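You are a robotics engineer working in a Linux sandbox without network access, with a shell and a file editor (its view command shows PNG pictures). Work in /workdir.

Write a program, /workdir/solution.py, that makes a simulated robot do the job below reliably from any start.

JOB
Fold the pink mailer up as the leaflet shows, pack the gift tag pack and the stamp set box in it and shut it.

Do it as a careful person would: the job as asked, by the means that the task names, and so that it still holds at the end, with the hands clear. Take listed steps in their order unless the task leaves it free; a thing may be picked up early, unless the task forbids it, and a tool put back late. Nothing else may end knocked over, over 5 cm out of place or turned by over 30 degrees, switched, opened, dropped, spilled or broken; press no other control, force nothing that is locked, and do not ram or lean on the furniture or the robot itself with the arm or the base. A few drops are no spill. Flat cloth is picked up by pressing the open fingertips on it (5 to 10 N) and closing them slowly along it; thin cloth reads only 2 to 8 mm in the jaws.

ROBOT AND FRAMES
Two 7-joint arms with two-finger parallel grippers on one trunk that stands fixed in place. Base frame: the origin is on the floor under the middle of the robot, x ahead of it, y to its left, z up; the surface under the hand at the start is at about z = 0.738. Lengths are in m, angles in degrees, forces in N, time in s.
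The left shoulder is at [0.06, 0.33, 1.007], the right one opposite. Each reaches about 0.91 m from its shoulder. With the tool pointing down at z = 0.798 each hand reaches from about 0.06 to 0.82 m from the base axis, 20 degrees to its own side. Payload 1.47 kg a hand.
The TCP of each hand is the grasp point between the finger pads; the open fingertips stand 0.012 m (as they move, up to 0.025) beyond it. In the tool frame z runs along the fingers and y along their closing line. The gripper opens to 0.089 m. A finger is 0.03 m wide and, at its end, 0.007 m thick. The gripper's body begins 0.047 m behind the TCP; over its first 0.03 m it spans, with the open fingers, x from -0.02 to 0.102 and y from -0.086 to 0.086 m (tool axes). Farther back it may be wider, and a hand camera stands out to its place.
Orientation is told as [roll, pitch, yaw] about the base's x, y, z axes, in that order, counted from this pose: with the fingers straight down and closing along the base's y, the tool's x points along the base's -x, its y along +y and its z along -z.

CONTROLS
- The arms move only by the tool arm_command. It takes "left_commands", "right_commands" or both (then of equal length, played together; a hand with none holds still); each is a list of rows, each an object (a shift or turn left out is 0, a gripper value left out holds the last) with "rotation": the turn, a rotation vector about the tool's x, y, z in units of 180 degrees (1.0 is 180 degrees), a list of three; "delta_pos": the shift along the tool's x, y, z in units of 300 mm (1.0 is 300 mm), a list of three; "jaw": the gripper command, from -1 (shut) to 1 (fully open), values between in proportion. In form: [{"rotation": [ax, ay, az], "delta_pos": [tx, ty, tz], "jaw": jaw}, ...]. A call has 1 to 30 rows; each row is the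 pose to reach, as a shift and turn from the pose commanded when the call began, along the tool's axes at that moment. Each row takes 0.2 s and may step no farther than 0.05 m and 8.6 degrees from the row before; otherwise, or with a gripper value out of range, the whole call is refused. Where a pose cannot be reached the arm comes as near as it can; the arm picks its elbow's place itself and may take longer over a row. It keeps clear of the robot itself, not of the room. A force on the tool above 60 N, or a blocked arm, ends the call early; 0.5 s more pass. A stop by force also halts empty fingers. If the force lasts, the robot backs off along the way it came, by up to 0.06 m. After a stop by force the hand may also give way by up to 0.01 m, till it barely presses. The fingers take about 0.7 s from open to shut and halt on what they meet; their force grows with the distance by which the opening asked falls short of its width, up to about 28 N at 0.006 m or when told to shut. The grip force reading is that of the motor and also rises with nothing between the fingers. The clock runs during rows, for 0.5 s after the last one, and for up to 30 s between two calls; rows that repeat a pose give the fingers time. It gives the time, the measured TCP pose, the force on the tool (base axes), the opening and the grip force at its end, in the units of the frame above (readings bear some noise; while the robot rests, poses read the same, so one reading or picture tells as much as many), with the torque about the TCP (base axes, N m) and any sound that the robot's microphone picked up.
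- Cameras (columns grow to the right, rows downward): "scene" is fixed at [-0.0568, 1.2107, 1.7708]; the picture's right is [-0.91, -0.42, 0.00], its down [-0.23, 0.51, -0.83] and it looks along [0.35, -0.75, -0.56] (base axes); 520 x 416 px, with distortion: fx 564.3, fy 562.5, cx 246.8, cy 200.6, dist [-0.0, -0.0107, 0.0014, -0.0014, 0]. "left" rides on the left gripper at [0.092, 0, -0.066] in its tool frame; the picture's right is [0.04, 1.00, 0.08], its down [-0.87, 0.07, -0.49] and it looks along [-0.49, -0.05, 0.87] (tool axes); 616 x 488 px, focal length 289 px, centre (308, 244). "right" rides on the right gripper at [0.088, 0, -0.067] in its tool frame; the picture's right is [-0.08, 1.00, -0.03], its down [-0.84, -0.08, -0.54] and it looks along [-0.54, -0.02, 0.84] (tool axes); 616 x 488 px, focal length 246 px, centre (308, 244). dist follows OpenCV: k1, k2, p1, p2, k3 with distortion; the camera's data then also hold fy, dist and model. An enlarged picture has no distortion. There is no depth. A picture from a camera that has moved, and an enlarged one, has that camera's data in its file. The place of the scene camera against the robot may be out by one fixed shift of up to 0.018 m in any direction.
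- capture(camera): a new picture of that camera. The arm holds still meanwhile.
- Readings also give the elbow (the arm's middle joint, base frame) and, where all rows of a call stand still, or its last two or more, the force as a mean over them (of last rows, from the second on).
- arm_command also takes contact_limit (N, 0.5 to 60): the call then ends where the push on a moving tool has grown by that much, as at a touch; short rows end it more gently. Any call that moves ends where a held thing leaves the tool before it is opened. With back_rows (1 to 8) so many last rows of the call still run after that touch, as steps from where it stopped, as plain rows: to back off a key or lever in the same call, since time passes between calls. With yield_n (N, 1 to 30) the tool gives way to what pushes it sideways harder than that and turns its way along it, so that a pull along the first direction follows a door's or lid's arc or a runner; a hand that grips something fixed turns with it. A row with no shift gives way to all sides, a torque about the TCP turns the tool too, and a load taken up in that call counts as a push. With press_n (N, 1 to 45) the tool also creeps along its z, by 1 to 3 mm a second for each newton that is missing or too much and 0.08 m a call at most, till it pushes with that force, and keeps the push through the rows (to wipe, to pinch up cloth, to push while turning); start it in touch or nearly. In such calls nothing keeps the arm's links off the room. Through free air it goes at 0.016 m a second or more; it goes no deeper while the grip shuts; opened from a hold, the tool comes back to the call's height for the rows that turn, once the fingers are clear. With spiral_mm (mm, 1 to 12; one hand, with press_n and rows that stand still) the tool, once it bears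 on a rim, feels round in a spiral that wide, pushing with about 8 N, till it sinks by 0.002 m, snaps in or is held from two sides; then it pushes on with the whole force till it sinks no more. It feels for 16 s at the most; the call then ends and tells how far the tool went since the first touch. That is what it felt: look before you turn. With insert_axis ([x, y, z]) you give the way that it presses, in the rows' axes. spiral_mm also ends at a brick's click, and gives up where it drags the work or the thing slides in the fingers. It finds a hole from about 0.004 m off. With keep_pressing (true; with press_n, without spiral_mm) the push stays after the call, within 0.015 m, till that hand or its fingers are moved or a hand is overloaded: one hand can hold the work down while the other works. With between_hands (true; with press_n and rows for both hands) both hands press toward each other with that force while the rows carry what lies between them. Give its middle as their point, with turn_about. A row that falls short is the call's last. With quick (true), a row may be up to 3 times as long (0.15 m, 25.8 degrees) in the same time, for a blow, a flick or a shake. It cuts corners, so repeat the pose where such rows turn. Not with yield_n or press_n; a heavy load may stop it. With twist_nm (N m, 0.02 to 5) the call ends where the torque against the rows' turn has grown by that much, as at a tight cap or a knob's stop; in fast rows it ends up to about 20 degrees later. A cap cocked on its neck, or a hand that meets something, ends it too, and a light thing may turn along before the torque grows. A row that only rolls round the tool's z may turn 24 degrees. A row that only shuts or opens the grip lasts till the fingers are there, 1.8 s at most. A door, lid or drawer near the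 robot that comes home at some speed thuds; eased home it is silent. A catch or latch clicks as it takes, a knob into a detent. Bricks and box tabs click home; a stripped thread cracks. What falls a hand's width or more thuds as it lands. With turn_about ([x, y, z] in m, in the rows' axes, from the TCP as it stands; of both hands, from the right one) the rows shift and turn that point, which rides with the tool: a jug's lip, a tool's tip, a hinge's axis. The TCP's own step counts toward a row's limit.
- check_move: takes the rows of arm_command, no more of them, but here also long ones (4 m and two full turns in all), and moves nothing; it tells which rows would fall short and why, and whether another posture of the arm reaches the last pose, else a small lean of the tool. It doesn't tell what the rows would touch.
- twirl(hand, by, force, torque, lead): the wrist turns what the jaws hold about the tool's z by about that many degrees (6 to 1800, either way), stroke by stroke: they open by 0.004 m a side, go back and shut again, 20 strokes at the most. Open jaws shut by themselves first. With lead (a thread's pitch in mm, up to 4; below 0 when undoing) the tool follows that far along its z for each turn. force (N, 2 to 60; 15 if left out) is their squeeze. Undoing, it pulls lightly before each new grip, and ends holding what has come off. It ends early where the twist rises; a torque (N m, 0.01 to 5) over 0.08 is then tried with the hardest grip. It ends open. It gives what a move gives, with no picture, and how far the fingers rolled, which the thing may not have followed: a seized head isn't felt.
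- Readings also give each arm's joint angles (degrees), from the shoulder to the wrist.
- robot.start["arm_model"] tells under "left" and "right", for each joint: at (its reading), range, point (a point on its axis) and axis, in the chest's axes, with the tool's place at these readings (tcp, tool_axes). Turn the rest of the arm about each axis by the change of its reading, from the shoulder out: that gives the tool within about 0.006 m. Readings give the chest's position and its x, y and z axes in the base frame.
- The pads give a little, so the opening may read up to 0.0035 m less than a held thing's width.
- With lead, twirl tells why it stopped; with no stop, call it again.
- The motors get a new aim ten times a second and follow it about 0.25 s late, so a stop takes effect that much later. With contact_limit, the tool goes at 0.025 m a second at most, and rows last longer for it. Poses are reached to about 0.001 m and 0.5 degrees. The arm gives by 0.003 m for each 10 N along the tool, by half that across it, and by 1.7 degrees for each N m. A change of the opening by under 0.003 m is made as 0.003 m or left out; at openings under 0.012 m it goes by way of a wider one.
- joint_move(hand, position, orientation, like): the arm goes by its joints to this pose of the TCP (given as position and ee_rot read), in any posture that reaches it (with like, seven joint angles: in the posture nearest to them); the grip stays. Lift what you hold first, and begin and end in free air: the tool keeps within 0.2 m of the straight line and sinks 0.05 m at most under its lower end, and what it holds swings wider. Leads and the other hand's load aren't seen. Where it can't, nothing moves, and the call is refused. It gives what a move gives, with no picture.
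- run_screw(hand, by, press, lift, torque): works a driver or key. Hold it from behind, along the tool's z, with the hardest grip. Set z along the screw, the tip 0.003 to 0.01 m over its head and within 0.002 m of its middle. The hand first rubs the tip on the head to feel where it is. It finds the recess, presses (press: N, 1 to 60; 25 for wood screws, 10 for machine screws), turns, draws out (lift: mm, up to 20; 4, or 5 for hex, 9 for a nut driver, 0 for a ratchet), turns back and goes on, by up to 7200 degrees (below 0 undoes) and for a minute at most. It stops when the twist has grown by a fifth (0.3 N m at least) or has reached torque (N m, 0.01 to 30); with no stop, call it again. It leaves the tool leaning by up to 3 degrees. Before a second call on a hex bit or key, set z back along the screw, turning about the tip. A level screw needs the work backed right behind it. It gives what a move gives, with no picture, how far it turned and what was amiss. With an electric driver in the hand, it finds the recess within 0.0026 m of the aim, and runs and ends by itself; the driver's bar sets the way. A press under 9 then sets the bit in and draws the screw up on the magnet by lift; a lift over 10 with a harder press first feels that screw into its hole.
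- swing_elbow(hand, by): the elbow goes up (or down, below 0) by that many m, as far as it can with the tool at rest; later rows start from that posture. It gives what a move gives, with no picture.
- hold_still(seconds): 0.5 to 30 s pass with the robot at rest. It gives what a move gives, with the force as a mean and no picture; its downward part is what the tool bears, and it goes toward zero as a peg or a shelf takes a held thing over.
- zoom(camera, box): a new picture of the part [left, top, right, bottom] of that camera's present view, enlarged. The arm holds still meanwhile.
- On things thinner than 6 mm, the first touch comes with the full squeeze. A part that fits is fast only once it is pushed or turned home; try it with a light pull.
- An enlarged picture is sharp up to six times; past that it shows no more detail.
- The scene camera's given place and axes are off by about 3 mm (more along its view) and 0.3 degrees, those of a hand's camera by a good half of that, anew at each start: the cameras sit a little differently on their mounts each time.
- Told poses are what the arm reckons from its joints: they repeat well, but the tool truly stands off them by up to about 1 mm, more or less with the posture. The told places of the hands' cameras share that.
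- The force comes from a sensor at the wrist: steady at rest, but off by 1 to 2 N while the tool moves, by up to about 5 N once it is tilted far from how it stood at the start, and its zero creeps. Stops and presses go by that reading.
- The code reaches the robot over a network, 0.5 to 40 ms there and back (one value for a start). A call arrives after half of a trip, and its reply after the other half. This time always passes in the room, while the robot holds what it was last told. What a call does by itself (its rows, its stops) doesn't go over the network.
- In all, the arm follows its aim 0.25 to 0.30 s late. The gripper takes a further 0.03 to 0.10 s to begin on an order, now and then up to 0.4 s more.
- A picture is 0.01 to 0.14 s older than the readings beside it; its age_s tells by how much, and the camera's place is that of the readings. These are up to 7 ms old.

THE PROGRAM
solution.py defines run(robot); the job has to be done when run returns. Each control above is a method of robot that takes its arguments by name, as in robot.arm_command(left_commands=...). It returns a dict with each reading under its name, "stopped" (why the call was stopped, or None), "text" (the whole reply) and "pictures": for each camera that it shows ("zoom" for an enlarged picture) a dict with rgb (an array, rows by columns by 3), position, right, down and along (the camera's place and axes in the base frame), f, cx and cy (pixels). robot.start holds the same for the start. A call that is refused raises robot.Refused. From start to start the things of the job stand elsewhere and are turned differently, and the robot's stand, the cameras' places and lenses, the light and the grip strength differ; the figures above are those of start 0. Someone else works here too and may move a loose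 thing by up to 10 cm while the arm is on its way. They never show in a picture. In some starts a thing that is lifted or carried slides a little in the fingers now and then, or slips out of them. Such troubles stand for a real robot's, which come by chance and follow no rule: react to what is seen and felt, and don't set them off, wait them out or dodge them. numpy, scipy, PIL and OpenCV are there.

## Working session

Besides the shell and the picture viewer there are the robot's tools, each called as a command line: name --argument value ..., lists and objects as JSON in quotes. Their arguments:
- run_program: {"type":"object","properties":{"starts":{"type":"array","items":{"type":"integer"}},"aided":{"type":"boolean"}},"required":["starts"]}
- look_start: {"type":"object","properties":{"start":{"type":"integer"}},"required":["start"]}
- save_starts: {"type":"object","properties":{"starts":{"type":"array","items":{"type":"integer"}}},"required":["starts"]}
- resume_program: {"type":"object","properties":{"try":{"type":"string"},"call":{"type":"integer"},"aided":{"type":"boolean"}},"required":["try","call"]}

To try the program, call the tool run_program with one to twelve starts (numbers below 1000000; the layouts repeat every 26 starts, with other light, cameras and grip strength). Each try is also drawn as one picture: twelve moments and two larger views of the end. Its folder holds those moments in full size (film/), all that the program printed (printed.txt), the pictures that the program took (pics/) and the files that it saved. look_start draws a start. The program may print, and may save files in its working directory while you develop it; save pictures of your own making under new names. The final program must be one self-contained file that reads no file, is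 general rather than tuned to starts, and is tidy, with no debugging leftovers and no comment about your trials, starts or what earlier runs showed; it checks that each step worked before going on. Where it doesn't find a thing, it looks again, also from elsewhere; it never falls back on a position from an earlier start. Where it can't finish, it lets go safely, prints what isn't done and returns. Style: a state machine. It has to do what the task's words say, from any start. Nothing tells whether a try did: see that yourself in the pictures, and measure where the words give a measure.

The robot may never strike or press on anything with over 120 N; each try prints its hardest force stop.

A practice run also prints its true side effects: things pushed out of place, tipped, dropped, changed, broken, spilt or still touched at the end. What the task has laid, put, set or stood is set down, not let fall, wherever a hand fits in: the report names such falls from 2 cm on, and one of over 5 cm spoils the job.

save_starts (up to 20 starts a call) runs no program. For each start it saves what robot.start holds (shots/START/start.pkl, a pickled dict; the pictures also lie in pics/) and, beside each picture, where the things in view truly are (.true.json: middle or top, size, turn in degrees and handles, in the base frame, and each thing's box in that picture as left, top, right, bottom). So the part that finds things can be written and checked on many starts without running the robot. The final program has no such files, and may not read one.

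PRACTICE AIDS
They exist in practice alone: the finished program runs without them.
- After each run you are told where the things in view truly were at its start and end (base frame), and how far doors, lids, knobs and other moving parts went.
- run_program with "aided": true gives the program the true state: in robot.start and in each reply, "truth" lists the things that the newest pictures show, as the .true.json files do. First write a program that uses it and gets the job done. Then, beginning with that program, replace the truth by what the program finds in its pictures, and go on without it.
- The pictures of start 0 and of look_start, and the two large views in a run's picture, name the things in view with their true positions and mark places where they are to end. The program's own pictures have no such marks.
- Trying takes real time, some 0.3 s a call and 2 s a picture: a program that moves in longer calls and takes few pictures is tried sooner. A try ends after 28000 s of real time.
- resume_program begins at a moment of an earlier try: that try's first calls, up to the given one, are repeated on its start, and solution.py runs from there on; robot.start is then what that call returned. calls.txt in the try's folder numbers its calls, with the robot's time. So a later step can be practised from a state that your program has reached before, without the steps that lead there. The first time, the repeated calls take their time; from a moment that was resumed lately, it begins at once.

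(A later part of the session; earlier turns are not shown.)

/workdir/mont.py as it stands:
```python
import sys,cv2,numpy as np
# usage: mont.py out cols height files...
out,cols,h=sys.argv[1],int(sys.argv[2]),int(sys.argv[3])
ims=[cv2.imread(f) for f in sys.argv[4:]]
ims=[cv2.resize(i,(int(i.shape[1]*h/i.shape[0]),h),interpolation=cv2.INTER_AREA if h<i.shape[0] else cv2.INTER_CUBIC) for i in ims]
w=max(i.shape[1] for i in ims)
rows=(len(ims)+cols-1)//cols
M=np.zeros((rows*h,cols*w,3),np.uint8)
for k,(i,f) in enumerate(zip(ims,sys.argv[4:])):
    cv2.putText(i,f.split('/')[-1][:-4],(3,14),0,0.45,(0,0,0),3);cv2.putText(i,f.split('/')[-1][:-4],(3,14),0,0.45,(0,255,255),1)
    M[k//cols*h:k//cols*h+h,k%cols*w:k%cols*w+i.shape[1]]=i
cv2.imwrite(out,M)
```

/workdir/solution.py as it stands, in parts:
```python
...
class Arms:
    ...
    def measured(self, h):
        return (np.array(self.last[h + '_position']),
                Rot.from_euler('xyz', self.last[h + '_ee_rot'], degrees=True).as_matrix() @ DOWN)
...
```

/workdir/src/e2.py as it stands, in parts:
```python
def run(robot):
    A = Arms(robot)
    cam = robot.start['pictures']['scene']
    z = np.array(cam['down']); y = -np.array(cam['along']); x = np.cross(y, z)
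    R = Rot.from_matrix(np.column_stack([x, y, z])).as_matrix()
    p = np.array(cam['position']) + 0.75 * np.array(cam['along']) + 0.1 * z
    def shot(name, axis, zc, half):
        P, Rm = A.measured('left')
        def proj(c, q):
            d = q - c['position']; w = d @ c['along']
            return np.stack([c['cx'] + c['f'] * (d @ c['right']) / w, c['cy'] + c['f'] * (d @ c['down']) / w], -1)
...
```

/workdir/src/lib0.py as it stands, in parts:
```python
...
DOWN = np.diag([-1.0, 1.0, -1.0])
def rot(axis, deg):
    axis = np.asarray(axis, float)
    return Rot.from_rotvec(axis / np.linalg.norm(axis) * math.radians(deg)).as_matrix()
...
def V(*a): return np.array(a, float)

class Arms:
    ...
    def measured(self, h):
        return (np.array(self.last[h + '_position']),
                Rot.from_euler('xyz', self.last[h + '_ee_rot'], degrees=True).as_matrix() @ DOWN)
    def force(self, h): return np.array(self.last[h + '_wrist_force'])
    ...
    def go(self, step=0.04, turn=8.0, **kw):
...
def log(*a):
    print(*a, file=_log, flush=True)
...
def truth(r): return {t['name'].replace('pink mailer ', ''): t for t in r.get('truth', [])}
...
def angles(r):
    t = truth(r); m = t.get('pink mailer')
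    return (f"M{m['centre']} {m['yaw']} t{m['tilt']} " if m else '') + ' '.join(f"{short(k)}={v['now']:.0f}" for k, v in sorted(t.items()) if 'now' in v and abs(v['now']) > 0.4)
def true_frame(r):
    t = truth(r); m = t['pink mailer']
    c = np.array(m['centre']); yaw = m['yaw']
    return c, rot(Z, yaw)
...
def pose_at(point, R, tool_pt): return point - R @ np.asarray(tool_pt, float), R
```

View /workdir/pics/m.png

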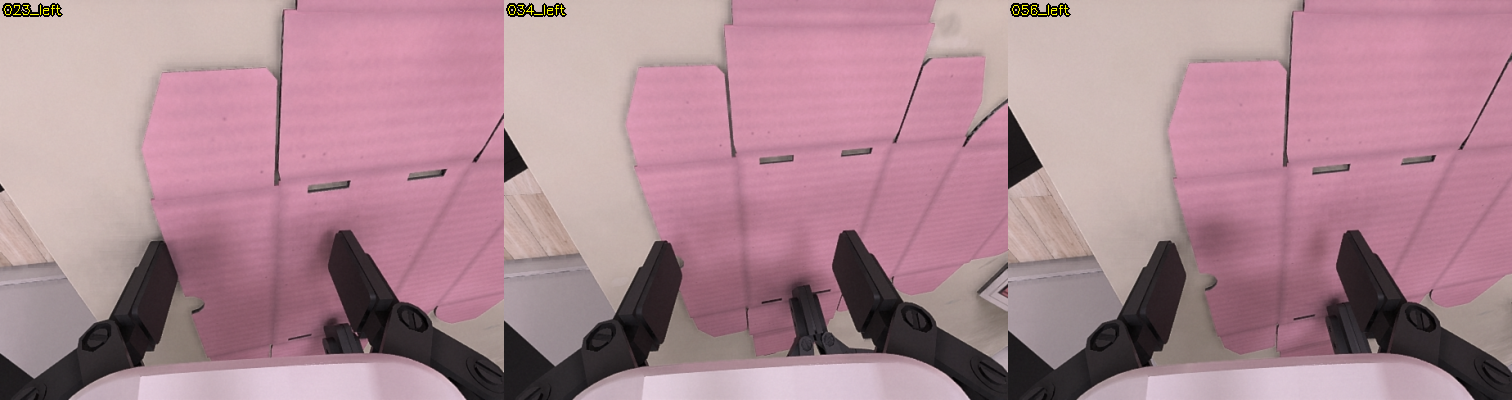

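```bash
cd /workdir; cat > src/shim.py <<'EOF'

# ---- development only: record replies, replay them up to a resumed call
import pickle as _pk, os as _os, time as _time
class _Shim:
    def __init__(self, robot, old, upto):
        self._r = robot; self.Refused = robot.Refused; self._old = []; self._n = 0
        self._f = open('rec.pkl', 'wb')
        if old:
            with open(f'/workdir/runs/{old}/rec.pkl', 'rb') as f:
                self._old = [_pk.load(f) for _ in range(upto + 1)]
        self.start = self._old.pop(0)[1] if old else robot.start
        self._put('start', self.start)
    def _put(self, name, r): _pk.dump((name, r), self._f); self._f.flush()
    def __getattr__(self, name):
        def call(**kw):
            self._n += 1; CALL[0] = self._n
            if self._old:
                n, r = self._old.pop(0)
                assert n == name, f'replay differs at call {self._n}: {n} vs {name}'
                if not self._old: log('=== RESUMED')
            else:
                try: r = getattr(self._r, name)(**kw)
                except self.Refused as e: r = str(e)
            self._put(name, r)
            if isinstance(r, str): raise self.Refused(r)
            if 'truth' in r: TRUTH[0] = r
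            return r
        return call
CALL = [0]; TRUTH = [{}]
_run = run
def run(robot):
    t0 = _time.time()
    try: _run(_Shim(robot, *RESUME))
    finally: log('real time %.0f' % (_time.time() - t0))
EOF
cat > mk.sh <<'EOF'
#!/bin/bash
# mk.sh "files" [try call]
cd /workdir; cat $1 src/shim.py > solution.py
if [ -n "$2" ]; then echo "RESUME = ('$2', $3)" >> solution.py; else echo "RESUME = (None, 0)" >> solution.py; fi
python3 -c "import ast;ast.parse(open('solution.py').read())"
EOF
chmod +x mk.sh
cat > src/e3.py <<'EOF'
def run(robot):
    A = Arms(robot)
    c, M = true_frame(robot.start)
    def st(tag):
        s = f'#{CALL[0]} ' + tag
        for h in ('left',):
            s += f" {h[0]} e={np.round(M.T @ (A.measured(h)[0] - A.cmd[h][0]) * 1000, 1)} F={np.round(M.T @ A.force(h), 1)}"
        log(s, angles(A.last))
    def W(u, v, z): return c + M @ V(u, v, z)
    def fw(): return truth(A.last)['front wall']['now']
    U, Vv = M[:, 0], M[:, 1]
    yaw0 = math.degrees(math.atan2(M[1, 0], M[0, 0])) + 90
    D = lambda a: rot(Z, yaw0 + a) @ DOWN
    A.go(left=[(None, D(135)), (None, D(270))], right=[(None, D(-135), 0), (None, D(-270))], turn=23, quick=True)
    RR = rot(Vv, 20) @ D(-270)
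    hp = V(0.014, 0, 0.0235)
    RL = rot(U, 3) @ D(270)
    s = -np.sign(RL[:, 1] @ Vv)
    lp = V(0, s * 0.0444, 0.012)
    A.go(left=[pose_at(W(-0.04, -0.122, 0.02), RL, lp)], right=[pose_at(W(0.06, -0.01, 0.02), RR, hp)]); st('above')
    A.go(right=[pose_at(W(0.06, -0.01, -0.01), RR, hp)], contact_limit=4); st('r touch')
    A.go(right=[(None, None)] * 4, press_n=20, keep_pressing=True); st('r press')
    c[:] = true_frame(A.last)[0]
    A.go(left=[pose_at(W(-0.04, -0.122, -0.01), RL, lp)], contact_limit=4); st('l touch')
    q = M.T @ (A.measured('left')[0] + RL @ lp - c); log(q)
    robot.capture(camera='left'); st('pic')
    z0 = q[2] - 0.0003
    v = -0.114
    while v < -0.104:
        A.go(left=[pose_at(W(-0.04, v, z0), RL, lp)]); st('v %.4f' % v)
        if A.force('left') @ Vv < -3.5: break
        v += 0.001
    r = 0.06
    def arc(a): return pose_at(W(-0.04, v + r - r * math.cos(math.radians(a)), z0 + r * math.sin(math.radians(a))), RL, lp)
    A.go(left=[arc(a) for a in range(3, 31, 3)] + [(None, None)] * 3); st('arc')
    A.go(left=[pose_at(W(-0.04, -0.125, 0.025), RL, lp)]); st('back')
    if fw() < 3: return
    RL = rot(U, 30) @ D(270)
    A.go(left=[pose_at(W(-0.04, -0.125, z0 + 0.004), RL, lp)]); st('under')
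    for vv, hz in ((-0.103, 0.008), (-0.09, 0.035), (-0.075, 0.035), (-0.055, 0.035), (-0.04, 0.035), (-0.025, 0.033), (-0.012, 0.025)):
        A.go(left=[pose_at(W(-0.04, -0.103, 0.006), RL, lp), pose_at(W(-0.04, min(vv, -0.08), hz), RL, lp), pose_at(W(-0.04, vv, hz), RL, lp)] + [(None, None)] * 3, step=0.012); st('fold')
        A.go(left=[pose_at(W(-0.04, min(vv, -0.08), hz), RL, lp), pose_at(W(-0.04, -0.11, 0.005), RL, lp)], step=0.02); st('release')
    A.last = robot.hold_still(seconds=10); st('wait')
    robot.capture(camera='left')
EOF
./mk.sh "src/lib0.py src/e3.py"
```

```text
(no output)
```

run_program --starts '[7]' --aided true

```text
start 7: the program ran to its end; ended at 16 s after 11 calls; force stops 0; side effects: swap box is still touched; picture: runs/007_start7/film.png
truly, at the start (base frame, m): pink mailer middle [0.512, 0.016, 0.751], turned -84.0 degrees; gift tag pack middle [0.59, 0.325, 0.758], turned 155.0 degrees; pink mailer inside top [0.516, 0.016, 0.752], turned -84.0 degrees; stamp set box middle [0.516, -0.27, 0.757], turned 103.0 degrees; pink mailer right front ear middle [0.441, -0.101, 0.751], turned to -0.0 degrees (shut 90.0, open 0.0); pink mailer right inner wall middle [0.531, -0.169, 0.751], turned to 0.0 degrees (shut 90.0, open 0.0); pink mailer right wall top middle [0.528, -0.136, 0.751], turned to 0.0 degrees (shut 90.0, open 0.0); pink mailer left front ear middle [0.418, 0.115, 0.751], turned to -0.0 degrees (shut 90.0, open 0.0); pink mailer left wall top middle [0.497, 0.168, 0.751], turned to 0.0 degrees (shut 90.0, open 0.0); pink mailer left inner wall middle [0.493, 0.201, 0.751], turned to 0.0 degrees (shut 90.0, open 0.0); pink mailer right outer wall middle [0.524, -0.103, 0.751], turned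 to -0.0 degrees (shut 90.0, open 0.0); pink mailer left outer wall middle [0.5, 0.134, 0.751], turned to -0.0 degrees (shut 90.0, open 0.0); pink mailer left back ear middle [0.584, 0.132, 0.751], turned to 0.0 degrees (shut 90.0, open 0.0); pink mailer front wall middle [0.428, 0.007, 0.751], turned to 0.0 degrees (shut 90.0, open 0.0); pink mailer right back ear middle [0.606, -0.084, 0.751], turned to 0.0 degrees (shut 90.0, open 0.0); pink mailer back wall middle [0.596, 0.024, 0.751], turned to -0.0 degrees (shut 90.0, open 0.0)
truly, at the end (base frame, m): pink mailer middle [0.518, 0.021, 0.751], turned -85.0 degrees; gift tag pack middle [0.59, 0.325, 0.758], turned 155.0 degrees; pink mailer inside top [0.522, 0.021, 0.752], turned -85.0 degrees; pink mailer front wall middle [0.434, 0.013, 0.751], turned to 0.7 degrees (shut 90.0, open 0.0); pink mailer right outer wall middle [0.528, -0.098, 0.751], turned to 0.0 degrees (shut 90.0, open 0.0); pink mailer left front ear middle [0.426, 0.122, 0.751], turned to 0.0 degrees (shut 90.0, open 0.0); pink mailer right front ear middle [0.445, -0.095, 0.751], turned to 0.0 degrees (shut 90.0, open 0.0); pink mailer right wall top middle [0.531, -0.131, 0.751], turned to -0.0 degrees (shut 90.0, open 0.0); pink mailer right back ear middle [0.61, -0.08, 0.751], turned to 0.0 degrees (shut 90.0, open 0.0); pink mailer back wall middle [0.602, 0.028, 0.751], turned to 0.0 degrees (shut 90.0, open 0.0); pink mailer left outer wall middle [0.508, 0.139, 0.751], turned to 0.0 degrees (shut 90.0, open 0.0); pink mailer left wall top middle [0.505, 0.173, 0.751], turned to -0.0 degrees (shut 90.0, open 0.0); pink mailer left inner wall middle [0.502, 0.206, 0.751], turned to -0.0 degrees (shut 90.0, open 0.0); pink mailer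 left back ear middle [0.591, 0.137, 0.751], turned to 0.0 degrees (shut 90.0, open 0.0); pink mailer right lid wing middle [0.694, -0.063, 0.751], turned to 0.0 degrees (shut 90.0, open 0.0); pink mailer lid middle [0.685, 0.036, 0.751], turned to -0.0 degrees (shut 90.0, open 0.0)
truly, parts that move: pink mailer right front ear turns from 90 (shut) to 0 (open) degrees: -0 at the start, -0 to -0 on the way, 0 at the end; pink mailer right inner wall turns from 90 (shut) to 0 (open) degrees: 0 at the start, 0 to 0 on the way, -0 at the end; pink mailer right wall top turns from 90 (shut) to 0 (open) degrees: 0 at the start, 0 to 0 on the way, -0 at the end; pink mailer left front ear turns from 90 (shut) to 0 (open) degrees: -0 at the start, -0 to -0 on the way, 0 at the end; pink mailer left wall top turns from 90 (shut) to 0 (open) degrees: 0 at the start, 0 to 0 on the way, -0 at the end; pink mailer left inner wall turns from 90 (shut) to 0 (open) degrees: 0 at the start, 0 to 0 on the way, -0 at the end; pink mailer right outer wall turns from 90 (shut) to 0 (open) degrees: -0 at the start, -0 to -0 on the way, 0 at the end; pink mailer left outer wall turns from 90 (shut) to 0 (open) degrees: -0 at the start, -0 to -0 on the way, 0 at the end
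```

```bash
cd /workdir; d=$(ls -d runs/* | tail -1); cat $d/log.txt
```

```text
#2 above l e=[ 0.6 -0.8 -0.8] F=[-0.  -0.3  0. ] M[0.512, 0.016, 0.751] -84.0 t0 
   >> ["stopped in row 1 (right hand): the force on the tool changed by as much as was asked; the commanded pose now lies on the row's line, as far along as the tool got"]
#3 r touch l e=[ 0.4 -0.2 -0. ] F=[0.  0.  0.1] M[0.513, 0.016, 0.751] -84.0 t0 
#4 r press l e=[ 0.4 -0.4  0.2] F=[-0.  -0.1  0.2] M[0.516, 0.02, 0.751] -84.0 t0 
   >> ["stopped in row 1 (left hand): the force on the tool changed by as much as was asked; the commanded pose now lies on the row's line, as far along as the tool got"]
#5 l touch l e=[0. 0. 0.] F=[-0.3  0.1  1. ] M[0.516, 0.02, 0.751] -84.0 t0 
[-0.0382 -0.1244 -0.0017]
#6 pic l e=[0. 0. 0.] F=[-0.3  0.1  1. ] M[0.516, 0.02, 0.751] -84.0 t0 
#7 v -0.1140 l e=[-0.5  0.5  0.6] F=[ 0.4 -0.6  1.8] M[0.517, 0.02, 0.751] -85.0 t0 
#8 v -0.1130 l e=[-0.7 -0.2  0.6] F=[ 0.3 -1.3  0.5] M[0.517, 0.021, 0.751] -85.0 t0 
#9 v -0.1120 l e=[-0.6 -1.1  0.4] F=[-1.7 -4.1  3. ] M[0.517, 0.021, 0.751] -85.0 t0 
#10 arc l e=[ 0.1  0.4 -0.2] F=[ 0.2 -0.   0.3] M[0.518, 0.021, 0.751] -85.0 t0 fw=1
#11 back l e=[-0.3  0.4  0.1] F=[0.1 0.5 0.2] M[0.518, 0.021, 0.751] -85.0 t0 fw=1
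real time 20
```

```bash
cd /workdir; python3 - <<'EOF'
s=open('src/e3.py').read()
s=s[:s.index("    z0 = q[2] - 0.0003")]
open('src/e3head.py','w').write(s)
s+='''
    z0 = q[2]
    for F in (4, 8):
        v = -0.114
        A.go(left=[pose_at(W(-0.04, -0.12, 0.02), RL, lp), pose_at(W(-0.04, -0.12, z0), RL, lp)], step=0.01)
        while v < -0.100:
            A.go(left=[pose_at(W(-0.04, v, z0), RL, lp)]); st('v %.4f' % v)
            if A.force('left') @ Vv < -F: break
            v += 0.001
        r = 0.06; vh = v + r
        def arc(a): return pose_at(W(-0.04, vh - r * math.cos(math.radians(a)), z0 + r * math.sin(math.radians(a))), RL, lp)
        for a in (2, 4, 6, 8, 10, 12, 15, 18, 21, 25, 30, 35, 40, 45, 50):
            A.go(left=[arc(a)])
            f = M.T @ A.force('left'); fr = -f[1] * math.cos(math.radians(a)) + f[2] * math.sin(math.radians(a))
            st('arc %d r=%.1f fr=%.1f fw=%.1f' % (a, r * 1000, fr, fw()))
            r -= np.clip((F - fr) * 0.0003, -0.0005, 0.0007)
            if a > 5 and fw() < 2: break
'''
open('src/e3.py','w').write(s)
EOF
./mk.sh "src/lib0.py src/e3.py" 007_start7 6
```

```text
(no output)
```

resume_program --try "007_start7" --call 6 --aided true

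```text
start 7: the program ran to its end; ended at 35 s after 31 calls; force stops 0; side effects: swap box is still touched; picture: runs/008_start7/film.png
truly, at the start (base frame, m): pink mailer middle [0.512, 0.016, 0.751], turned -84.0 degrees; gift tag pack middle [0.59, 0.325, 0.758], turned 155.0 degrees; pink mailer inside top [0.516, 0.016, 0.752], turned -84.0 degrees; stamp set box middle [0.516, -0.27, 0.757], turned 103.0 degrees; pink mailer right front ear middle [0.441, -0.101, 0.751], turned to -0.0 degrees (shut 90.0, open 0.0); pink mailer right inner wall middle [0.531, -0.169, 0.751], turned to 0.0 degrees (shut 90.0, open 0.0); pink mailer right wall top middle [0.528, -0.136, 0.751], turned to 0.0 degrees (shut 90.0, open 0.0); pink mailer left front ear middle [0.418, 0.115, 0.751], turned to -0.0 degrees (shut 90.0, open 0.0); pink mailer left wall top middle [0.497, 0.168, 0.751], turned to 0.0 degrees (shut 90.0, open 0.0); pink mailer left inner wall middle [0.493, 0.201, 0.751], turned to 0.0 degrees (shut 90.0, open 0.0); pink mailer right outer wall middle [0.524, -0.103, 0.751], turned to -0.0 degrees (shut 90.0, open 0.0); pink mailer left outer wall middle [0.5, 0.134, 0.751], turned to -0.0 degrees (shut 90.0, open 0.0); pink mailer left back ear middle [0.584, 0.132, 0.751], turned to 0.0 degrees (shut 90.0, open 0.0); pink mailer front wall middle [0.428, 0.007, 0.751], turned to 0.0 degrees (shut 90.0, open 0.0); pink mailer right back ear middle [0.606, -0.084, 0.751], turned to 0.0 degrees (shut 90.0, open 0.0); pink mailer back wall middle [0.596, 0.024, 0.751], turned to -0.0 degrees (shut 90.0, open 0.0)
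truly, at the end (base frame, m): pink mailer middle [0.526, 0.021, 0.751], turned -88.0 degrees; gift tag pack middle [0.59, 0.325, 0.758], turned 155.0 degrees; pink mailer inside top [0.53, 0.021, 0.752], turned -88.0 degrees; pink mailer front wall middle [0.442, 0.019, 0.751], turned to 0.0 degrees (shut 90.0, open 0.0); pink mailer right outer wall middle [0.529, -0.098, 0.751], turned to 0.0 degrees (shut 90.0, open 0.0); pink mailer left front ear middle [0.44, 0.127, 0.751], turned to 0.0 degrees (shut 90.0, open 0.0); pink mailer right front ear middle [0.446, -0.09, 0.751], turned to 0.0 degrees (shut 90.0, open 0.0); pink mailer right wall top middle [0.53, -0.132, 0.751], turned to -0.0 degrees (shut 90.0, open 0.0); pink mailer left outer wall middle [0.523, 0.14, 0.751], turned to 0.0 degrees (shut 90.0, open 0.0); pink mailer right back ear middle [0.612, -0.085, 0.751], turned to 0.0 degrees (shut 90.0, open 0.0); pink mailer back wall middle [0.611, 0.023, 0.751], turned to 0.0 degrees (shut 90.0, open 0.0); pink mailer left wall top middle [0.522, 0.174, 0.751], turned to 0.0 degrees (shut 90.0, open 0.0); pink mailer left inner wall middle [0.521, 0.207, 0.751], turned to -0.0 degrees (shut 90.0, open 0.0); pink mailer left back ear middle [0.606, 0.132, 0.751], turned to 0.0 degrees (shut 90.0, open 0.0); pink mailer right lid wing middle [0.696, -0.074, 0.751], turned to 0.0 degrees (shut 90.0, open 0.0); pink mailer lid middle [0.693, 0.026, 0.751], turned to -0.0 degrees (shut 90.0, open 0.0)
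truly, parts that move: pink mailer right front ear turns from 90 (shut) to 0 (open) degrees: -0 at the start, -0 to -0 on the way, 0 at the end; pink mailer right inner wall turns from 90 (shut) to 0 (open) degrees: 0 at the start, 0 to 0 on the way, -0 at the end; pink mailer right wall top turns from 90 (shut) to 0 (open) degrees: 0 at the start, 0 to 0 on the way, -0 at the end; pink mailer left front ear turns from 90 (shut) to 0 (open) degrees: -0 at the start, -0 to -0 on the way, 0 at the end; pink mailer left wall top turns from 90 (shut) to 0 (open) degrees: 0 at the start, 0 to 0 on the way, 0 at the end; pink mailer left inner wall turns from 90 (shut) to 0 (open) degrees: 0 at the start, 0 to 0 on the way, -0 at the end; pink mailer right outer wall turns from 90 (shut) to 0 (open) degrees: -0 at the start, -0 to -0 on the way, 0 at the end; pink mailer left outer wall turns from 90 (shut) to 0 (open) degrees: -0 at the start, -0 to -0 on the way, 0 at the end
```

```bash
cd /workdir; cat > lg.sh <<'EOF'
#!/bin/bash
cd /workdir; d=$(ls -d runs/* | tail -1); echo $d $(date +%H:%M); if grep -q RESUMED $d/log.txt; then sed -n '/RESUMED/,$p' $d/log.txt; else cat $d/log.txt; fi | grep -v "changed by as much as was asked"
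EOF
chmod +x lg.sh; ./lg.sh
```

```text
runs/008_start7 03:12
=== RESUMED
#6 pic l e=[0. 0. 0.] F=[-0.3  0.1  1. ] M[0.516, 0.02, 0.751] -84.0 t0 
#8 v -0.1140 l e=[-0.8  0.8  0.4] F=[-0.  -0.1 -0.2] M[0.517, 0.021, 0.751] -85.0 t0 
#9 v -0.1130 l e=[-0.8 -0.   0.4] F=[ 0.1 -1.2 -0.2] M[0.517, 0.021, 0.751] -85.0 t0 
#10 v -0.1120 l e=[-0.5 -0.6  0.3] F=[-1.3 -2.8  0.6] M[0.517, 0.021, 0.751] -85.0 t0 
#11 v -0.1110 l e=[-0.6 -1.3  0.3] F=[-1.6 -3.5  1.3] M[0.518, 0.021, 0.751] -85.0 t0 
#12 v -0.1100 l e=[-0.8 -1.6  0.1] F=[-1.6 -4.1  1.4] M[0.518, 0.021, 0.751] -85.0 t0 
#13 arc 2 r=60.0 fr=3.1 fw=1.0 l e=[-1.3 -1.3 -0.8] F=[-1.1 -3.1 -0.3] M[0.518, 0.021, 0.751] -85.0 t0 fw=1
#14 arc 4 r=59.7 fr=2.4 fw=2.7 l e=[-1.6 -1.2 -0.8] F=[-1.2 -2.5 -1.2] M[0.519, 0.021, 0.751] -85.0 t0 fw=3
#15 arc 6 r=59.2 fr=3.7 fw=4.0 l e=[-1.8 -1.2 -1.7] F=[-1.7 -3.8 -1.2] M[0.519, 0.021, 0.751] -85.0 t0 fw=4
#16 arc 8 r=59.2 fr=3.0 fw=5.7 l e=[-1.7 -1.4 -1.5] F=[-1.5 -3.3 -1.3] M[0.519, 0.021, 0.751] -85.0 t0 fw=6
#17 arc 10 r=58.9 fr=0.1 fw=0.5 l e=[-0.5  1.6  0.2] F=[-0.1 -0.1  0. ] M[0.519, 0.021, 0.751] -85.0 t0 fw=0
#19 v -0.1140 l e=[-0.3  0.5  0.4] F=[-0.1  0.3 -0.1] M[0.519, 0.021, 0.751] -85.0 t0 fw=0
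#20 v -0.1130 l e=[-0.3  0.7  0.6] F=[-0.1 -0.5  0.7] M[0.519, 0.021, 0.751] -85.0 t0 fw=0
#21 v -0.1120 l e=[-0.8  0.7  0.5] F=[-0.3 -0.1  0.2] M[0.519, 0.021, 0.751] -85.0 t0 fw=0
#22 v -0.1110 l e=[-0.5  0.1  0.4] F=[-0.1 -1.2  1.8] M[0.519, 0.021, 0.751] -85.0 t0 fw=0
#23 v -0.1100 l e=[-0.6 -0.2  0.3] F=[ 0.1 -2.4  0.6] M[0.519, 0.021, 0.751] -85.0 t0 fw=0
#24 v -0.1090 l e=[-0.5 -1.   0.1] F=[-1.9 -4.   3.2] M[0.519, 0.021, 0.751] -85.0 t0 
#25 v -0.1080 l e=[-0.3 -2.   0. ] F=[-1.8 -5.3  2.3] M[0.52, 0.021, 0.751] -85.0 t0 
#26 v -0.1070 l e=[-0.7 -2.4 -0.2] F=[-2.1 -6.3  2.9] M[0.52, 0.021, 0.751] -86.0 t0 
#27 v -0.1060 l e=[-0.9 -3.1 -0.2] F=[-2.1 -6.6  3.2] M[0.52, 0.021, 0.751] -86.0 t0 
#28 v -0.1050 l e=[-1.3 -2.9 -0.1] F=[-2.3 -7.6  3.4] M[0.521, 0.021, 0.751] -86.0 t0 
#29 v -0.1040 l e=[-1.3 -3.5 -0.2] F=[-3.6 -8.8  4.3] M[0.521, 0.021, 0.751] -86.0 t0 
#30 arc 2 r=60.0 fr=6.1 fw=0.3 l e=[-2.3 -2.2 -2.2] F=[-4.1 -6.1  0.8] M[0.523, 0.021, 0.751] -87.0 t0 
#31 arc 4 r=59.4 fr=5.2 fw=1.6 l e=[-2.5 -2.7 -2.7] F=[-3.6 -5.3 -0.5] M[0.523, 0.021, 0.751] -87.0 t0 fw=2
#32 arc 6 r=58.7 fr=6.0 fw=3.0 l e=[-2.6 -2.9 -3.2] F=[-3.3 -6.1 -0.8] M[0.523, 0.021, 0.751] -87.0 t0 fw=3
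#33 arc 8 r=58.1 fr=6.0 fw=4.4 l e=[-2.7 -3.3 -4. ] F=[-3.6 -6.2 -0.7] M[0.524, 0.021, 0.751] -87.0 t0 fw=4
#34 arc 10 r=57.5 fr=5.8 fw=6.4 l e=[-3.1 -2.4 -3.4] F=[-3.8 -6.1 -1.2] M[0.525, 0.021, 0.751] -88.0 t0 fw=6
#35 arc 12 r=56.9 fr=6.1 fw=7.0 l e=[-3.3 -3.5 -4.5] F=[-4.2 -6.5 -1.1] M[0.525, 0.021, 0.751] -88.0 t0 fw=7
#36 arc 15 r=56.3 fr=5.3 fw=9.5 l e=[-3.3 -3.1 -4. ] F=[-3.8 -5.8 -1.4] M[0.526, 0.021, 0.751] -88.0 t0 fw=10
#37 arc 18 r=55.6 fr=0.3 fw=0.0 l e=[-0.5  1.  -0.3] F=[-0.  -0.2  0.3] M[0.526, 0.021, 0.751] -88.0 t0 
real time 42
```

```bash
cd /workdir
cat > ortho.py <<'EOF'
import pickle,json,cv2,numpy as np
def proj(c,P):
    d=P-np.array(c['position']); z=d@np.array(c['along']); ok=z>0.02; z=np.where(ok,z,1)
    x=(d@np.array(c['right']))/z; y=(d@np.array(c['down']))/z
    u=c['cx']+c['f']*x; v=c['cy']+c.get('fy',c['f'])*y
    return np.where(ok,u,-9).astype(np.float32),np.where(ok,v,-9).astype(np.float32)
out=[]
for s in range(12):
    d=pickle.load(open(f'shots/{s}/start.pkl','rb'))
    z=[t for c in ('scene','left','right') for t in json.load(open(f'shots/{s}/pics/000_{c}.true.json'))['things'] if t['name']=='pink mailer'][0]['foot_top_z'][0]
    res=0.003
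    xs=np.arange(1.1,0.1,-res); ys=np.arange(0.75,-0.75,-res)
    P=np.stack([*np.meshgrid(xs,ys,indexing='ij'),np.full((len(xs),len(ys)),z)],-1)
    im=None
    for k in ('scene','left','right'):
        c=d['pictures'][k]; u,v=proj(c,P); o=cv2.remap(c['rgb'][...,::-1].copy(),u,v,cv2.INTER_LINEAR)
        h,w=c['rgb'].shape[:2]
        if im is None: im=o
        else:
            m=(u>0)&(u<w-1)&(v>0)&(v<h*0.58); im[m]=o[m]
        if k!='scene': print(s,k,c['rgb'].shape,c['f'],c.get('model'),np.round(np.array(c['position'])-d[k+'_position'],3),c['along'],d[k+'_position'],d[k+'_joint angles'][-1])
        else: print(s,k,c['rgb'].shape,c['f'],c.get('model'),c.get('dist'),c['position'])
    for x in np.arange(0.2,1.1,0.1): i=int((1.1-x)/res); cv2.line(im,(0,i),(8,i),(0,0,255)); cv2.putText(im,'%.1f'%x,(9,i+3),0,.3,(0,0,255)); cv2.circle(im,(250,i),2,(255,0,0),-1)
    cv2.putText(im,str(s),(460,20),0,.7,(0,0,255),2); out.append(im)
cv2.imwrite('pics/m.png',np.vstack([np.hstack(out[i*3:i*3+3]) for i in range(4)]))
EOF
python3 ortho.py | head -21
```

```text
0 scene (416, 520, 3) 564.3 radial [-0.     -0.0107  0.0014 -0.0014  0.    ] [-0.0568  1.2107  1.7708]
0 left (488, 616, 3) 289.1 None [-0.091  0.001  0.066] [ 0.4905 -0.0488 -0.8701] [0.4459, 0.1245, 1.0204] -150.1
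0 right (488, 616, 3) 246.4 None [-0.088 -0.001  0.067] [ 0.5417 -0.017  -0.8404] [0.4258, -0.2453, 1.0345] -136.1
1 scene (416, 520, 3) 441.7 radial [-0.0188  0.0117  0.0006  0.0006  0.    ] [0.6208 0.6072 1.398 ]
1 left (488, 616, 3) 272.7 None [-0.088 -0.005  0.065] [ 0.4542 -0.0238 -0.8906] [0.5451, 0.0878, 0.9917] -149.6
1 right (488, 616, 3) 300.3 None [-0.084 -0.004  0.068] [ 0.5299  0.0617 -0.8458] [0.4378, -0.3186, 1.0131] -142.8
2 scene (416, 520, 3) 423.8 radial [ 0.0124 -0.0104 -0.0008  0.0007  0.    ] [0.5073 0.6202 1.4754]
2 left (488, 616, 3) 269.0 None [-0.09   0.006  0.069] [ 0.5705  0.0365 -0.8205] [0.4515, 0.1021, 1.054] -149.8
2 right (488, 616, 3) 268.7 None [-0.085 -0.007  0.071] [ 0.5249 -0.0549 -0.8494] [0.4429, -0.298, 1.0469] -151.9
3 scene (416, 520, 3) 553.2 radial [-0.0486  0.0185  0.0006 -0.0007  0.    ] [ 0.3251 -0.2363  2.0684]
3 left (488, 616, 3) 256.9 None [-0.092  0.002  0.069] [ 0.4691 -0.0079 -0.8832] [0.4716, 0.3509, 0.9831] 161.0
3 right (488, 616, 3) 287.8 None [-0.087  0.003  0.067] [ 0.57    0.041  -0.8206] [0.4957, -0.0824, 0.9836] -148.9
4 scene (416, 520, 3) 558.7 radial [-0.0402  0.0138  0.0029 -0.0008  0.    ] [-0.3986  1.215   2.2545]
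4 left (488, 616, 3) 245.8 None [-0.086  0.006  0.066] [ 0.5861 -0.0566 -0.8082] [0.3877, 0.0543, 1.0532] -140.6
4 right (488, 616, 3) 255.4 None [-0.087 -0.004  0.067] [ 0.5815  0.0272 -0.8131] [0.429, -0.3991, 1.0642] 151.5
5 scene (416, 520, 3) 553.1 radial [-0.0567  0.0167  0.0012 -0.0022  0.    ] [0.1724 0.1139 2.0829]
5 left (488, 616, 3) 285.0 None [-0.086  0.005  0.066] [ 0.4844  0.0054 -0.8748] [0.4571, 0.0689, 1.0186] -146.8
5 right (488, 616, 3) 288.3 None [-0.091 -0.005  0.07 ] [ 0.5128 -0.0377 -0.8577] [0.452, -0.3536, 1.0389] -149.0
6 scene (416, 520, 3) 564.3 radial [-0.0257  0.0185  0.0012 -0.0003  0.    ] [0.0677 0.9342 1.8088]
6 left (488, 616, 3) 241.5 None [-0.091 -0.003  0.066] [ 0.5733 -0.0096 -0.8193] [0.4412, 0.3746, 1.03] 156.5
6 right (488, 616, 3) 298.9 None [-0.089 -0.006  0.071] [ 0.5348 -0.0191 -0.8448] [0.4607, -0.0408, 0.9986] -143.9
```

View /workdir/pics/m.png

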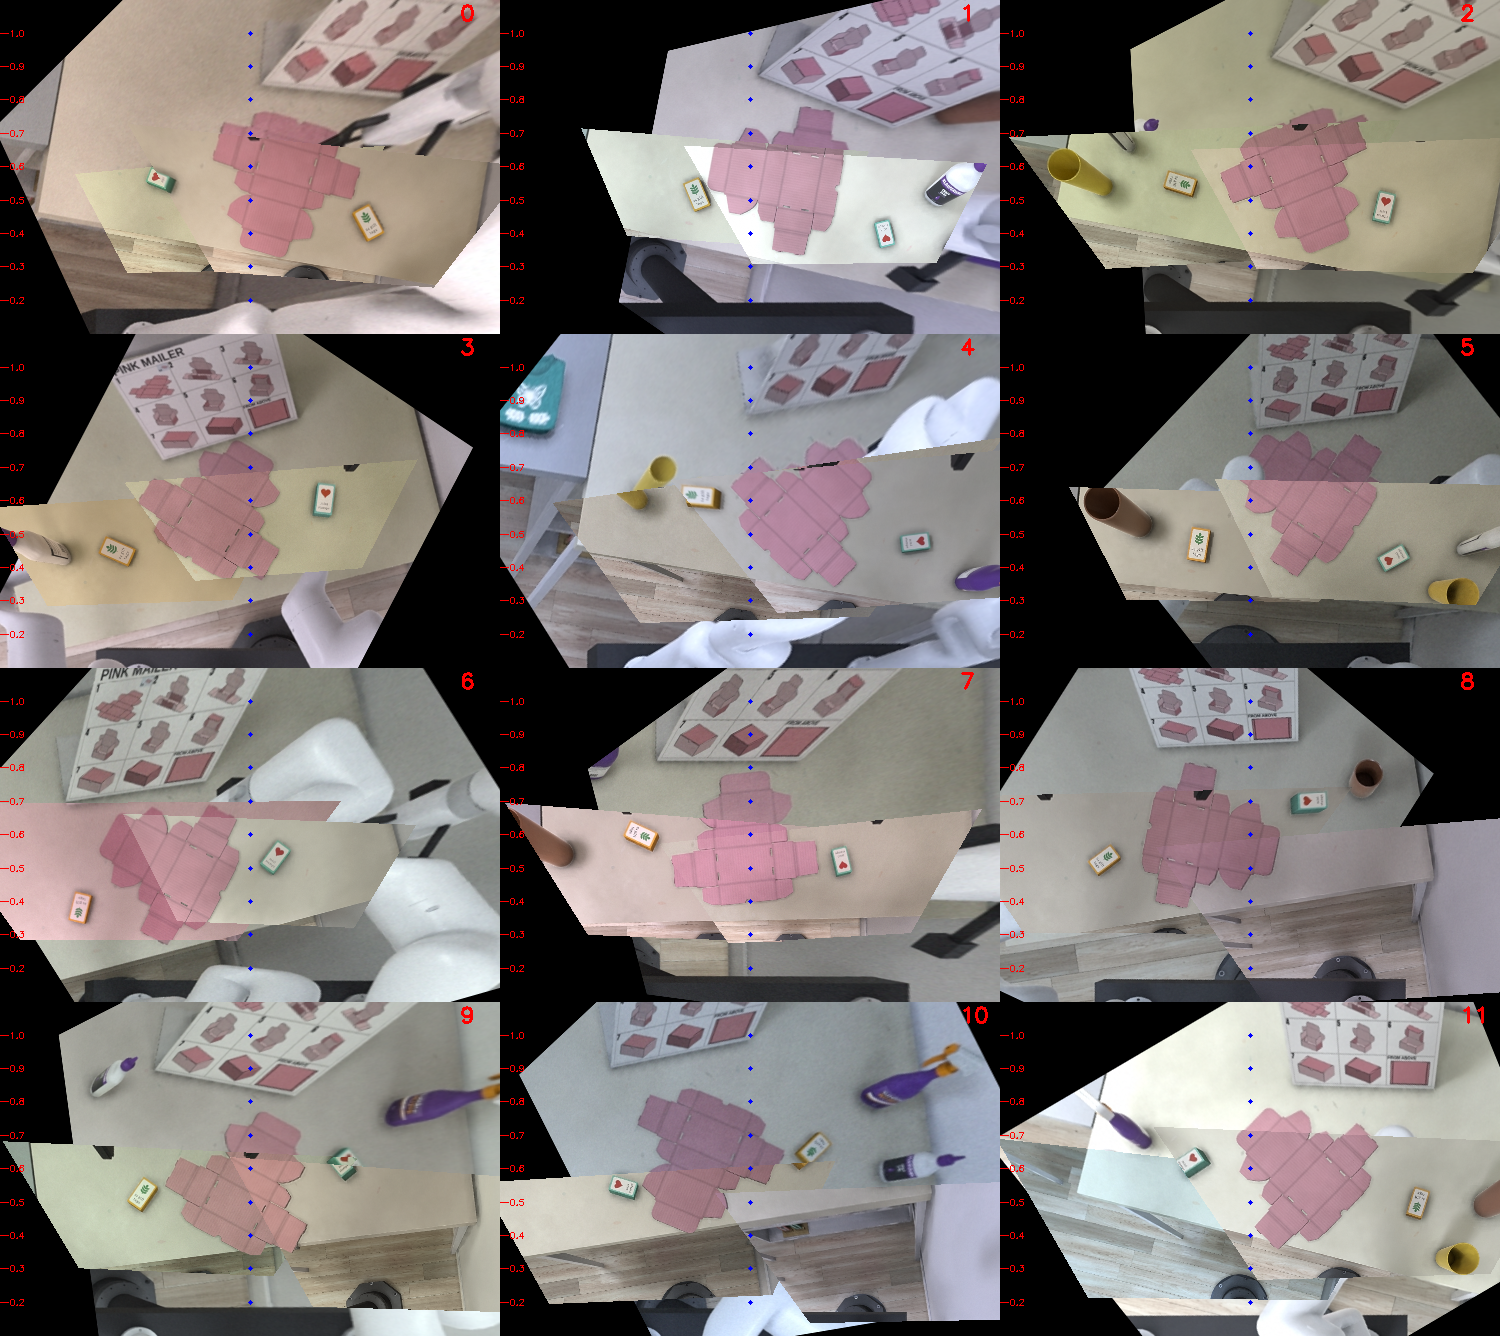

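```bash
cd /workdir
cat > src/e4.py <<'EOF'
def run(robot):
    A = Arms(robot)
    c, M = true_frame(robot.start)
    def st(tag, hs=('left',)):
        s = f'#{CALL[0]} ' + tag
        for h in hs:
            s += f" {h[0]} e={np.round(M.T @ (A.measured(h)[0] - A.cmd[h][0]) * 1000, 1)} F={np.round(M.T @ A.force(h), 1)}"
        log(s, angles(A.last))
    def W(u, v, z): return c + M @ V(u, v, z)
    def fw(): return truth(A.last)['front wall']['now']
    D = lambda a: rot(Z, a) @ DOWN
    A.go(left=[(V(0.45, 0.25, 1.0), D(135)), (None, D(270))], right=[(None, D(-135)), (None, D(-270))], turn=23, quick=True)
    A.go(right=[(W(0, 0.01, 0.03), D(-180))], turn=20, step=0.06, quick=True)
    A.go(right=[(W(0, 0.01, 0.0), None)], contact_limit=4); st('touch', ['right'])
    A.go(right=[(None, None)] * 3, press_n=6); st('press', ['right'])
    p = A.cmd['right'][0]
    A.go(right=[(p - X * 0.04, None), (None, D(-160))], step=0.015, turn=5, press_n=6); st('turn+20', ['right'])
    p = A.cmd['right'][0]
    dy = -89 - truth(A.last)['pink mailer']['yaw']
    A.go(right=[(None, D(-160 + dy))], step=0.015, turn=5, press_n=6); st('turn %d' % dy, ['right'])
    p = A.cmd['right'][0]
    A.go(right=[(p + X * (0.415 - truth(A.last)['pink mailer']['centre'][0]), None)], step=0.015, press_n=6); st('drag', ['right'])
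    A.go(right=[(A.cmd['right'][0] + Z * 0.04, None)])
    c[:], M[:] = true_frame(A.last)
    U, Vv = M[:, 0], M[:, 1]
    RR = rot(Vv, 20) @ D(-269)
    hp = V(0.014, 0, 0.0235)
    RL = rot(U, 40) @ D(271)
    s = -np.sign(RL[:, 1] @ Vv)
    lp = V(0, s * 0.0444, 0.012)
    A.go(left=[pose_at(W(-0.06, -0.13, 0.05), RL, lp)], right=[(*pose_at(W(0.06, 0.03, 0.02), RR, hp), 0)], quick=True, turn=15); st('above')
    A.go(right=[pose_at(W(0.06, 0.03, -0.01), RR, hp)], contact_limit=4); st('r touch')
    A.go(right=[(None, None)] * 4, press_n=15, keep_pressing=True); st('r press')
    c[:] = true_frame(A.last)[0]
    robot.capture(camera='left')
    P = lambda v, z: pose_at(W(-0.06, v, z), RL, lp)
    r = 0.04
    arc = lambda a: P(-0.054 - r * math.cos(math.radians(a)), r * math.sin(math.radians(a)))
    A.go(left=[P(-0.125, -0.01), arc(-8)], step=0.02); st('under')
    now = -8
    for a in (20, 45, 70, 90, 110, 130, 150):
        A.go(left=[arc(b) for b in np.linspace(now, a, 2 + (a - now) // 20)[1:]] + [(None, None)] * 3); st('fold %d' % a)
        now = max(-8, a - 80)
        A.go(left=[arc(b) for b in np.linspace(a, now, 2 + (a - now) // 20)[1:]]); st('release')
    A.last = robot.hold_still(seconds=8); st('wait')
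    robot.capture(camera='left'); robot.capture(camera='right')
EOF
./mk.sh "src/lib0.py src/e4.py"
```

```text
(no output)
```

run_program --starts '[7]' --aided true

```text
start 7: the program ran to its end; ended at 54 s after 30 calls; force stops 0; side effects: swap box is still touched; picture: runs/009_start7/film.png
truly, at the start (base frame, m): pink mailer middle [0.512, 0.016, 0.751], turned -84.0 degrees; gift tag pack middle [0.59, 0.325, 0.758], turned 155.0 degrees; pink mailer inside top [0.516, 0.016, 0.752], turned -84.0 degrees; stamp set box middle [0.516, -0.27, 0.757], turned 103.0 degrees; pink mailer right front ear middle [0.441, -0.101, 0.751], turned to -0.0 degrees (shut 90.0, open 0.0); pink mailer right inner wall middle [0.531, -0.169, 0.751], turned to 0.0 degrees (shut 90.0, open 0.0); pink mailer right wall top middle [0.528, -0.136, 0.751], turned to 0.0 degrees (shut 90.0, open 0.0); pink mailer left front ear middle [0.418, 0.115, 0.751], turned to -0.0 degrees (shut 90.0, open 0.0); pink mailer left wall top middle [0.497, 0.168, 0.751], turned to 0.0 degrees (shut 90.0, open 0.0); pink mailer left inner wall middle [0.493, 0.201, 0.751], turned to 0.0 degrees (shut 90.0, open 0.0); pink mailer right outer wall middle [0.524, -0.103, 0.751], turned to -0.0 degrees (shut 90.0, open 0.0); pink mailer left outer wall middle [0.5, 0.134, 0.751], turned to -0.0 degrees (shut 90.0, open 0.0); pink mailer left back ear middle [0.584, 0.132, 0.751], turned to 0.0 degrees (shut 90.0, open 0.0); pink mailer front wall middle [0.428, 0.007, 0.751], turned to 0.0 degrees (shut 90.0, open 0.0); pink mailer right back ear middle [0.606, -0.084, 0.751], turned to 0.0 degrees (shut 90.0, open 0.0); pink mailer back wall middle [0.596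, 0.024, 0.751], turned to -0.0 degrees (shut 90.0, open 0.0)
truly, at the end (base frame, m): pink mailer middle [0.447, 0.028, 0.751], turned -95.0 degrees; gift tag pack middle [0.59, 0.325, 0.758], turned 155.0 degrees; pink mailer inside top [0.451, 0.028, 0.752], turned -95.0 degrees; stamp set box middle [0.516, -0.27, 0.757], turned 103.0 degrees; pink mailer right outer wall middle [0.437, -0.091, 0.751], turned to 0.6 degrees (shut 90.0, open 0.0); pink mailer front wall middle [0.365, 0.035, 0.761], turned to 18.8 degrees (shut 90.0, open 0.0); pink mailer right back ear middle [0.52, -0.088, 0.751], turned to 0.1 degrees (shut 90.0, open 0.0); pink mailer back wall middle [0.531, 0.02, 0.751], turned to 0.0 degrees (shut 90.0, open 0.0); pink mailer left front ear middle [0.376, 0.144, 0.76], turned to 0.0 degrees (shut 90.0, open 0.0); pink mailer right wall top middle [0.434, -0.124, 0.751], turned to 0.0 degrees (shut 90.0, open 0.0); pink mailer right front ear middle [0.356, -0.073, 0.76], turned to 0.0 degrees (shut 90.0, open 0.0); pink mailer left outer wall middle [0.458, 0.147, 0.751], turned to 0.0 degrees (shut 90.0, open 0.0); pink mailer right inner wall middle [0.431, -0.157, 0.752], turned to -0.0 degrees (shut 90.0, open 0.0); pink mailer right lid wing middle [0.605, -0.086, 0.751], turned to 0.1 degrees (shut 90.0, open 0.0); pink mailer left wall top middle [0.461, 0.18, 0.751], turned to 0.0 degrees (shut 90.0, open 0.0); pink mailer lid middle [0.614, 0.013, 0.751], turned to -0.0 degrees (shut 90.0, open 0.0)
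truly, parts that move: pink mailer right front ear turns from 90 (shut) to 0 (open) degrees: -0 at the start, -0 to -0 on the way, 0 at the end; pink mailer right inner wall turns from 90 (shut) to 0 (open) degrees: 0 at the start, 0 to 0 on the way, -0 at the end; pink mailer right wall top turns from 90 (shut) to 0 (open) degrees: 0 at the start, 0 to 0 on the way, 0 at the end; pink mailer left front ear turns from 90 (shut) to 0 (open) degrees: -0 at the start, -0 to -0 on the way, 0 at the end; pink mailer left wall top turns from 90 (shut) to 0 (open) degrees: 0 at the start, 0 to 0 on the way, 0 at the end; pink mailer left inner wall turns from 90 (shut) to 0 (open) degrees: 0 at the start, 0 to 0 on the way, 0 at the end; pink mailer right outer wall turns from 90 (shut) to 0 (open) degrees: -0 at the start, -0 to 1.1 on the way, 0.6 at the end; pink mailer left outer wall turns from 90 (shut) to 0 (open) degrees: -0 at the start, -0 to -0 on the way, 0 at the end
```

```bash
cd /workdir; ./lg.sh;  d=$(ls -d runs/* | tail -1); python3 mont.py pics/m.png 2 400 $(ls $d/pics/*.png | tail -3) $d/film/08*
```

```text
runs/009_start7 03:14
#3 touch r e=[0. 0. 0.] F=[0.4 0.4 0.6] M[0.513, 0.016, 0.751] -84.0 t0 
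#4 press r e=[0. 0. 0.] F=[ 1.1 -0.7  5.9] M[0.514, 0.017, 0.751] -84.0 t0 
#5 turn+20 r e=[0. 0. 0.] F=[ 0.3 -0.6  6.9] M[0.482, 0.018, 0.751] -82.0 t0 
#6 turn -7 r e=[0. 0. 0.] F=[-0.  -0.2  5.8] M[0.481, 0.018, 0.751] -83.0 t0 
#7 drag r e=[0. 0. 0.] F=[0.9 1.5 4.8] M[0.427, 0.017, 0.751] -84.0 t0 
#9 above l e=[ 0.3 -0.1  0.3] F=[0.4 0.2 0.6] M[0.426, 0.017, 0.751] -84.0 t0 
#10 r touch l e=[ 0.3 -0.1  0.3] F=[0.4 0.2 0.5] M[0.427, 0.018, 0.751] -84.0 t0 
#11 r press l e=[ 0.3 -0.3  0.4] F=[0.5 0.2 0.5] M[0.429, 0.02, 0.751] -84.0 t0 
#13 under l e=[-1.1 -0.5 -0.5] F=[-2.  -2.4 -1.1] M[0.437, 0.023, 0.751] -89.0 t0 fw=5
#14 fold 20 l e=[-0.3 -0.2 -0.8] F=[-2.1 -1.4 -2. ] M[0.438, 0.024, 0.754] -89.0 t3 bw=3 fw=13 row=1
#15 release l e=[ 0.7 -0.2  0.3] F=[-0.8 -1.8  0.1] M[0.438, 0.024, 0.751] -89.0 t0 fw=4 row=1
#16 fold 45 l e=[-1.7 -1.6 -0.5] F=[-3.7 -3.2 -2. ] M[0.442, 0.026, 0.755] -91.0 t5 bw=5 fw=21 row=1
#17 release l e=[ 0.8 -0.1  0.9] F=[0.1 0.2 0.7] M[0.44, 0.025, 0.751] -90.0 t0 fw=7 row=1
#18 fold 70 l e=[-1.5 -1.2 -0.6] F=[-1.9 -2.7 -1.8] M[0.445, 0.028, 0.751] -94.0 t0 fw=44 row=1
#19 release l e=[ 1.1 -0.8 -0.2] F=[0.1 0.5 0.5] M[0.445, 0.027, 0.751] -93.0 t0 fw=19 row=1
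#20 fold 90 l e=[-0.1 -0.7  0.3] F=[-0.1  0.3  0.2] M[0.447, 0.028, 0.751] -95.0 t0 fw=19 row=1
#21 release l e=[-0.2 -0.5  0.1] F=[0.2 0.1 0.2] M[0.447, 0.028, 0.751] -95.0 t0 fw=19 row=1
#22 fold 110 l e=[ 0.3 -0.2  0.4] F=[-0.2  0.3  0.7] M[0.447, 0.028, 0.751] -95.0 t0 fw=19 row=1
#23 release l e=[-0.2  0.   0.2] F=[0.4 0.2 0.5] M[0.447, 0.028, 0.751] -95.0 t0 fw=19 row=1
#24 fold 130 l e=[ 0.3 -0.1 -0.2] F=[0.  0.4 0.7] M[0.447, 0.028, 0.751] -95.0 t0 fw=19 row=1
#25 release l e=[-0.1  0.3  0.5] F=[-0.2  0.1  0.6] M[0.447, 0.028, 0.751] -95.0 t0 fw=19 row=1
#26 fold 150 l e=[ 0.7 -0.6  0.8] F=[-0.1  0.   0.5] M[0.447, 0.028, 0.751] -95.0 t0 fw=19 row=1
#27 release l e=[-0.   0.2  1.2] F=[0.1 0.3 0.7] M[0.447, 0.028, 0.751] -95.0 t0 fw=19 row=1
#28 wait l e=[0.1 0.2 1.1] F=[-0.1  0.4  0.7] M[0.447, 0.028, 0.751] -95.0 t0 fw=19 row=1
real time 67
```

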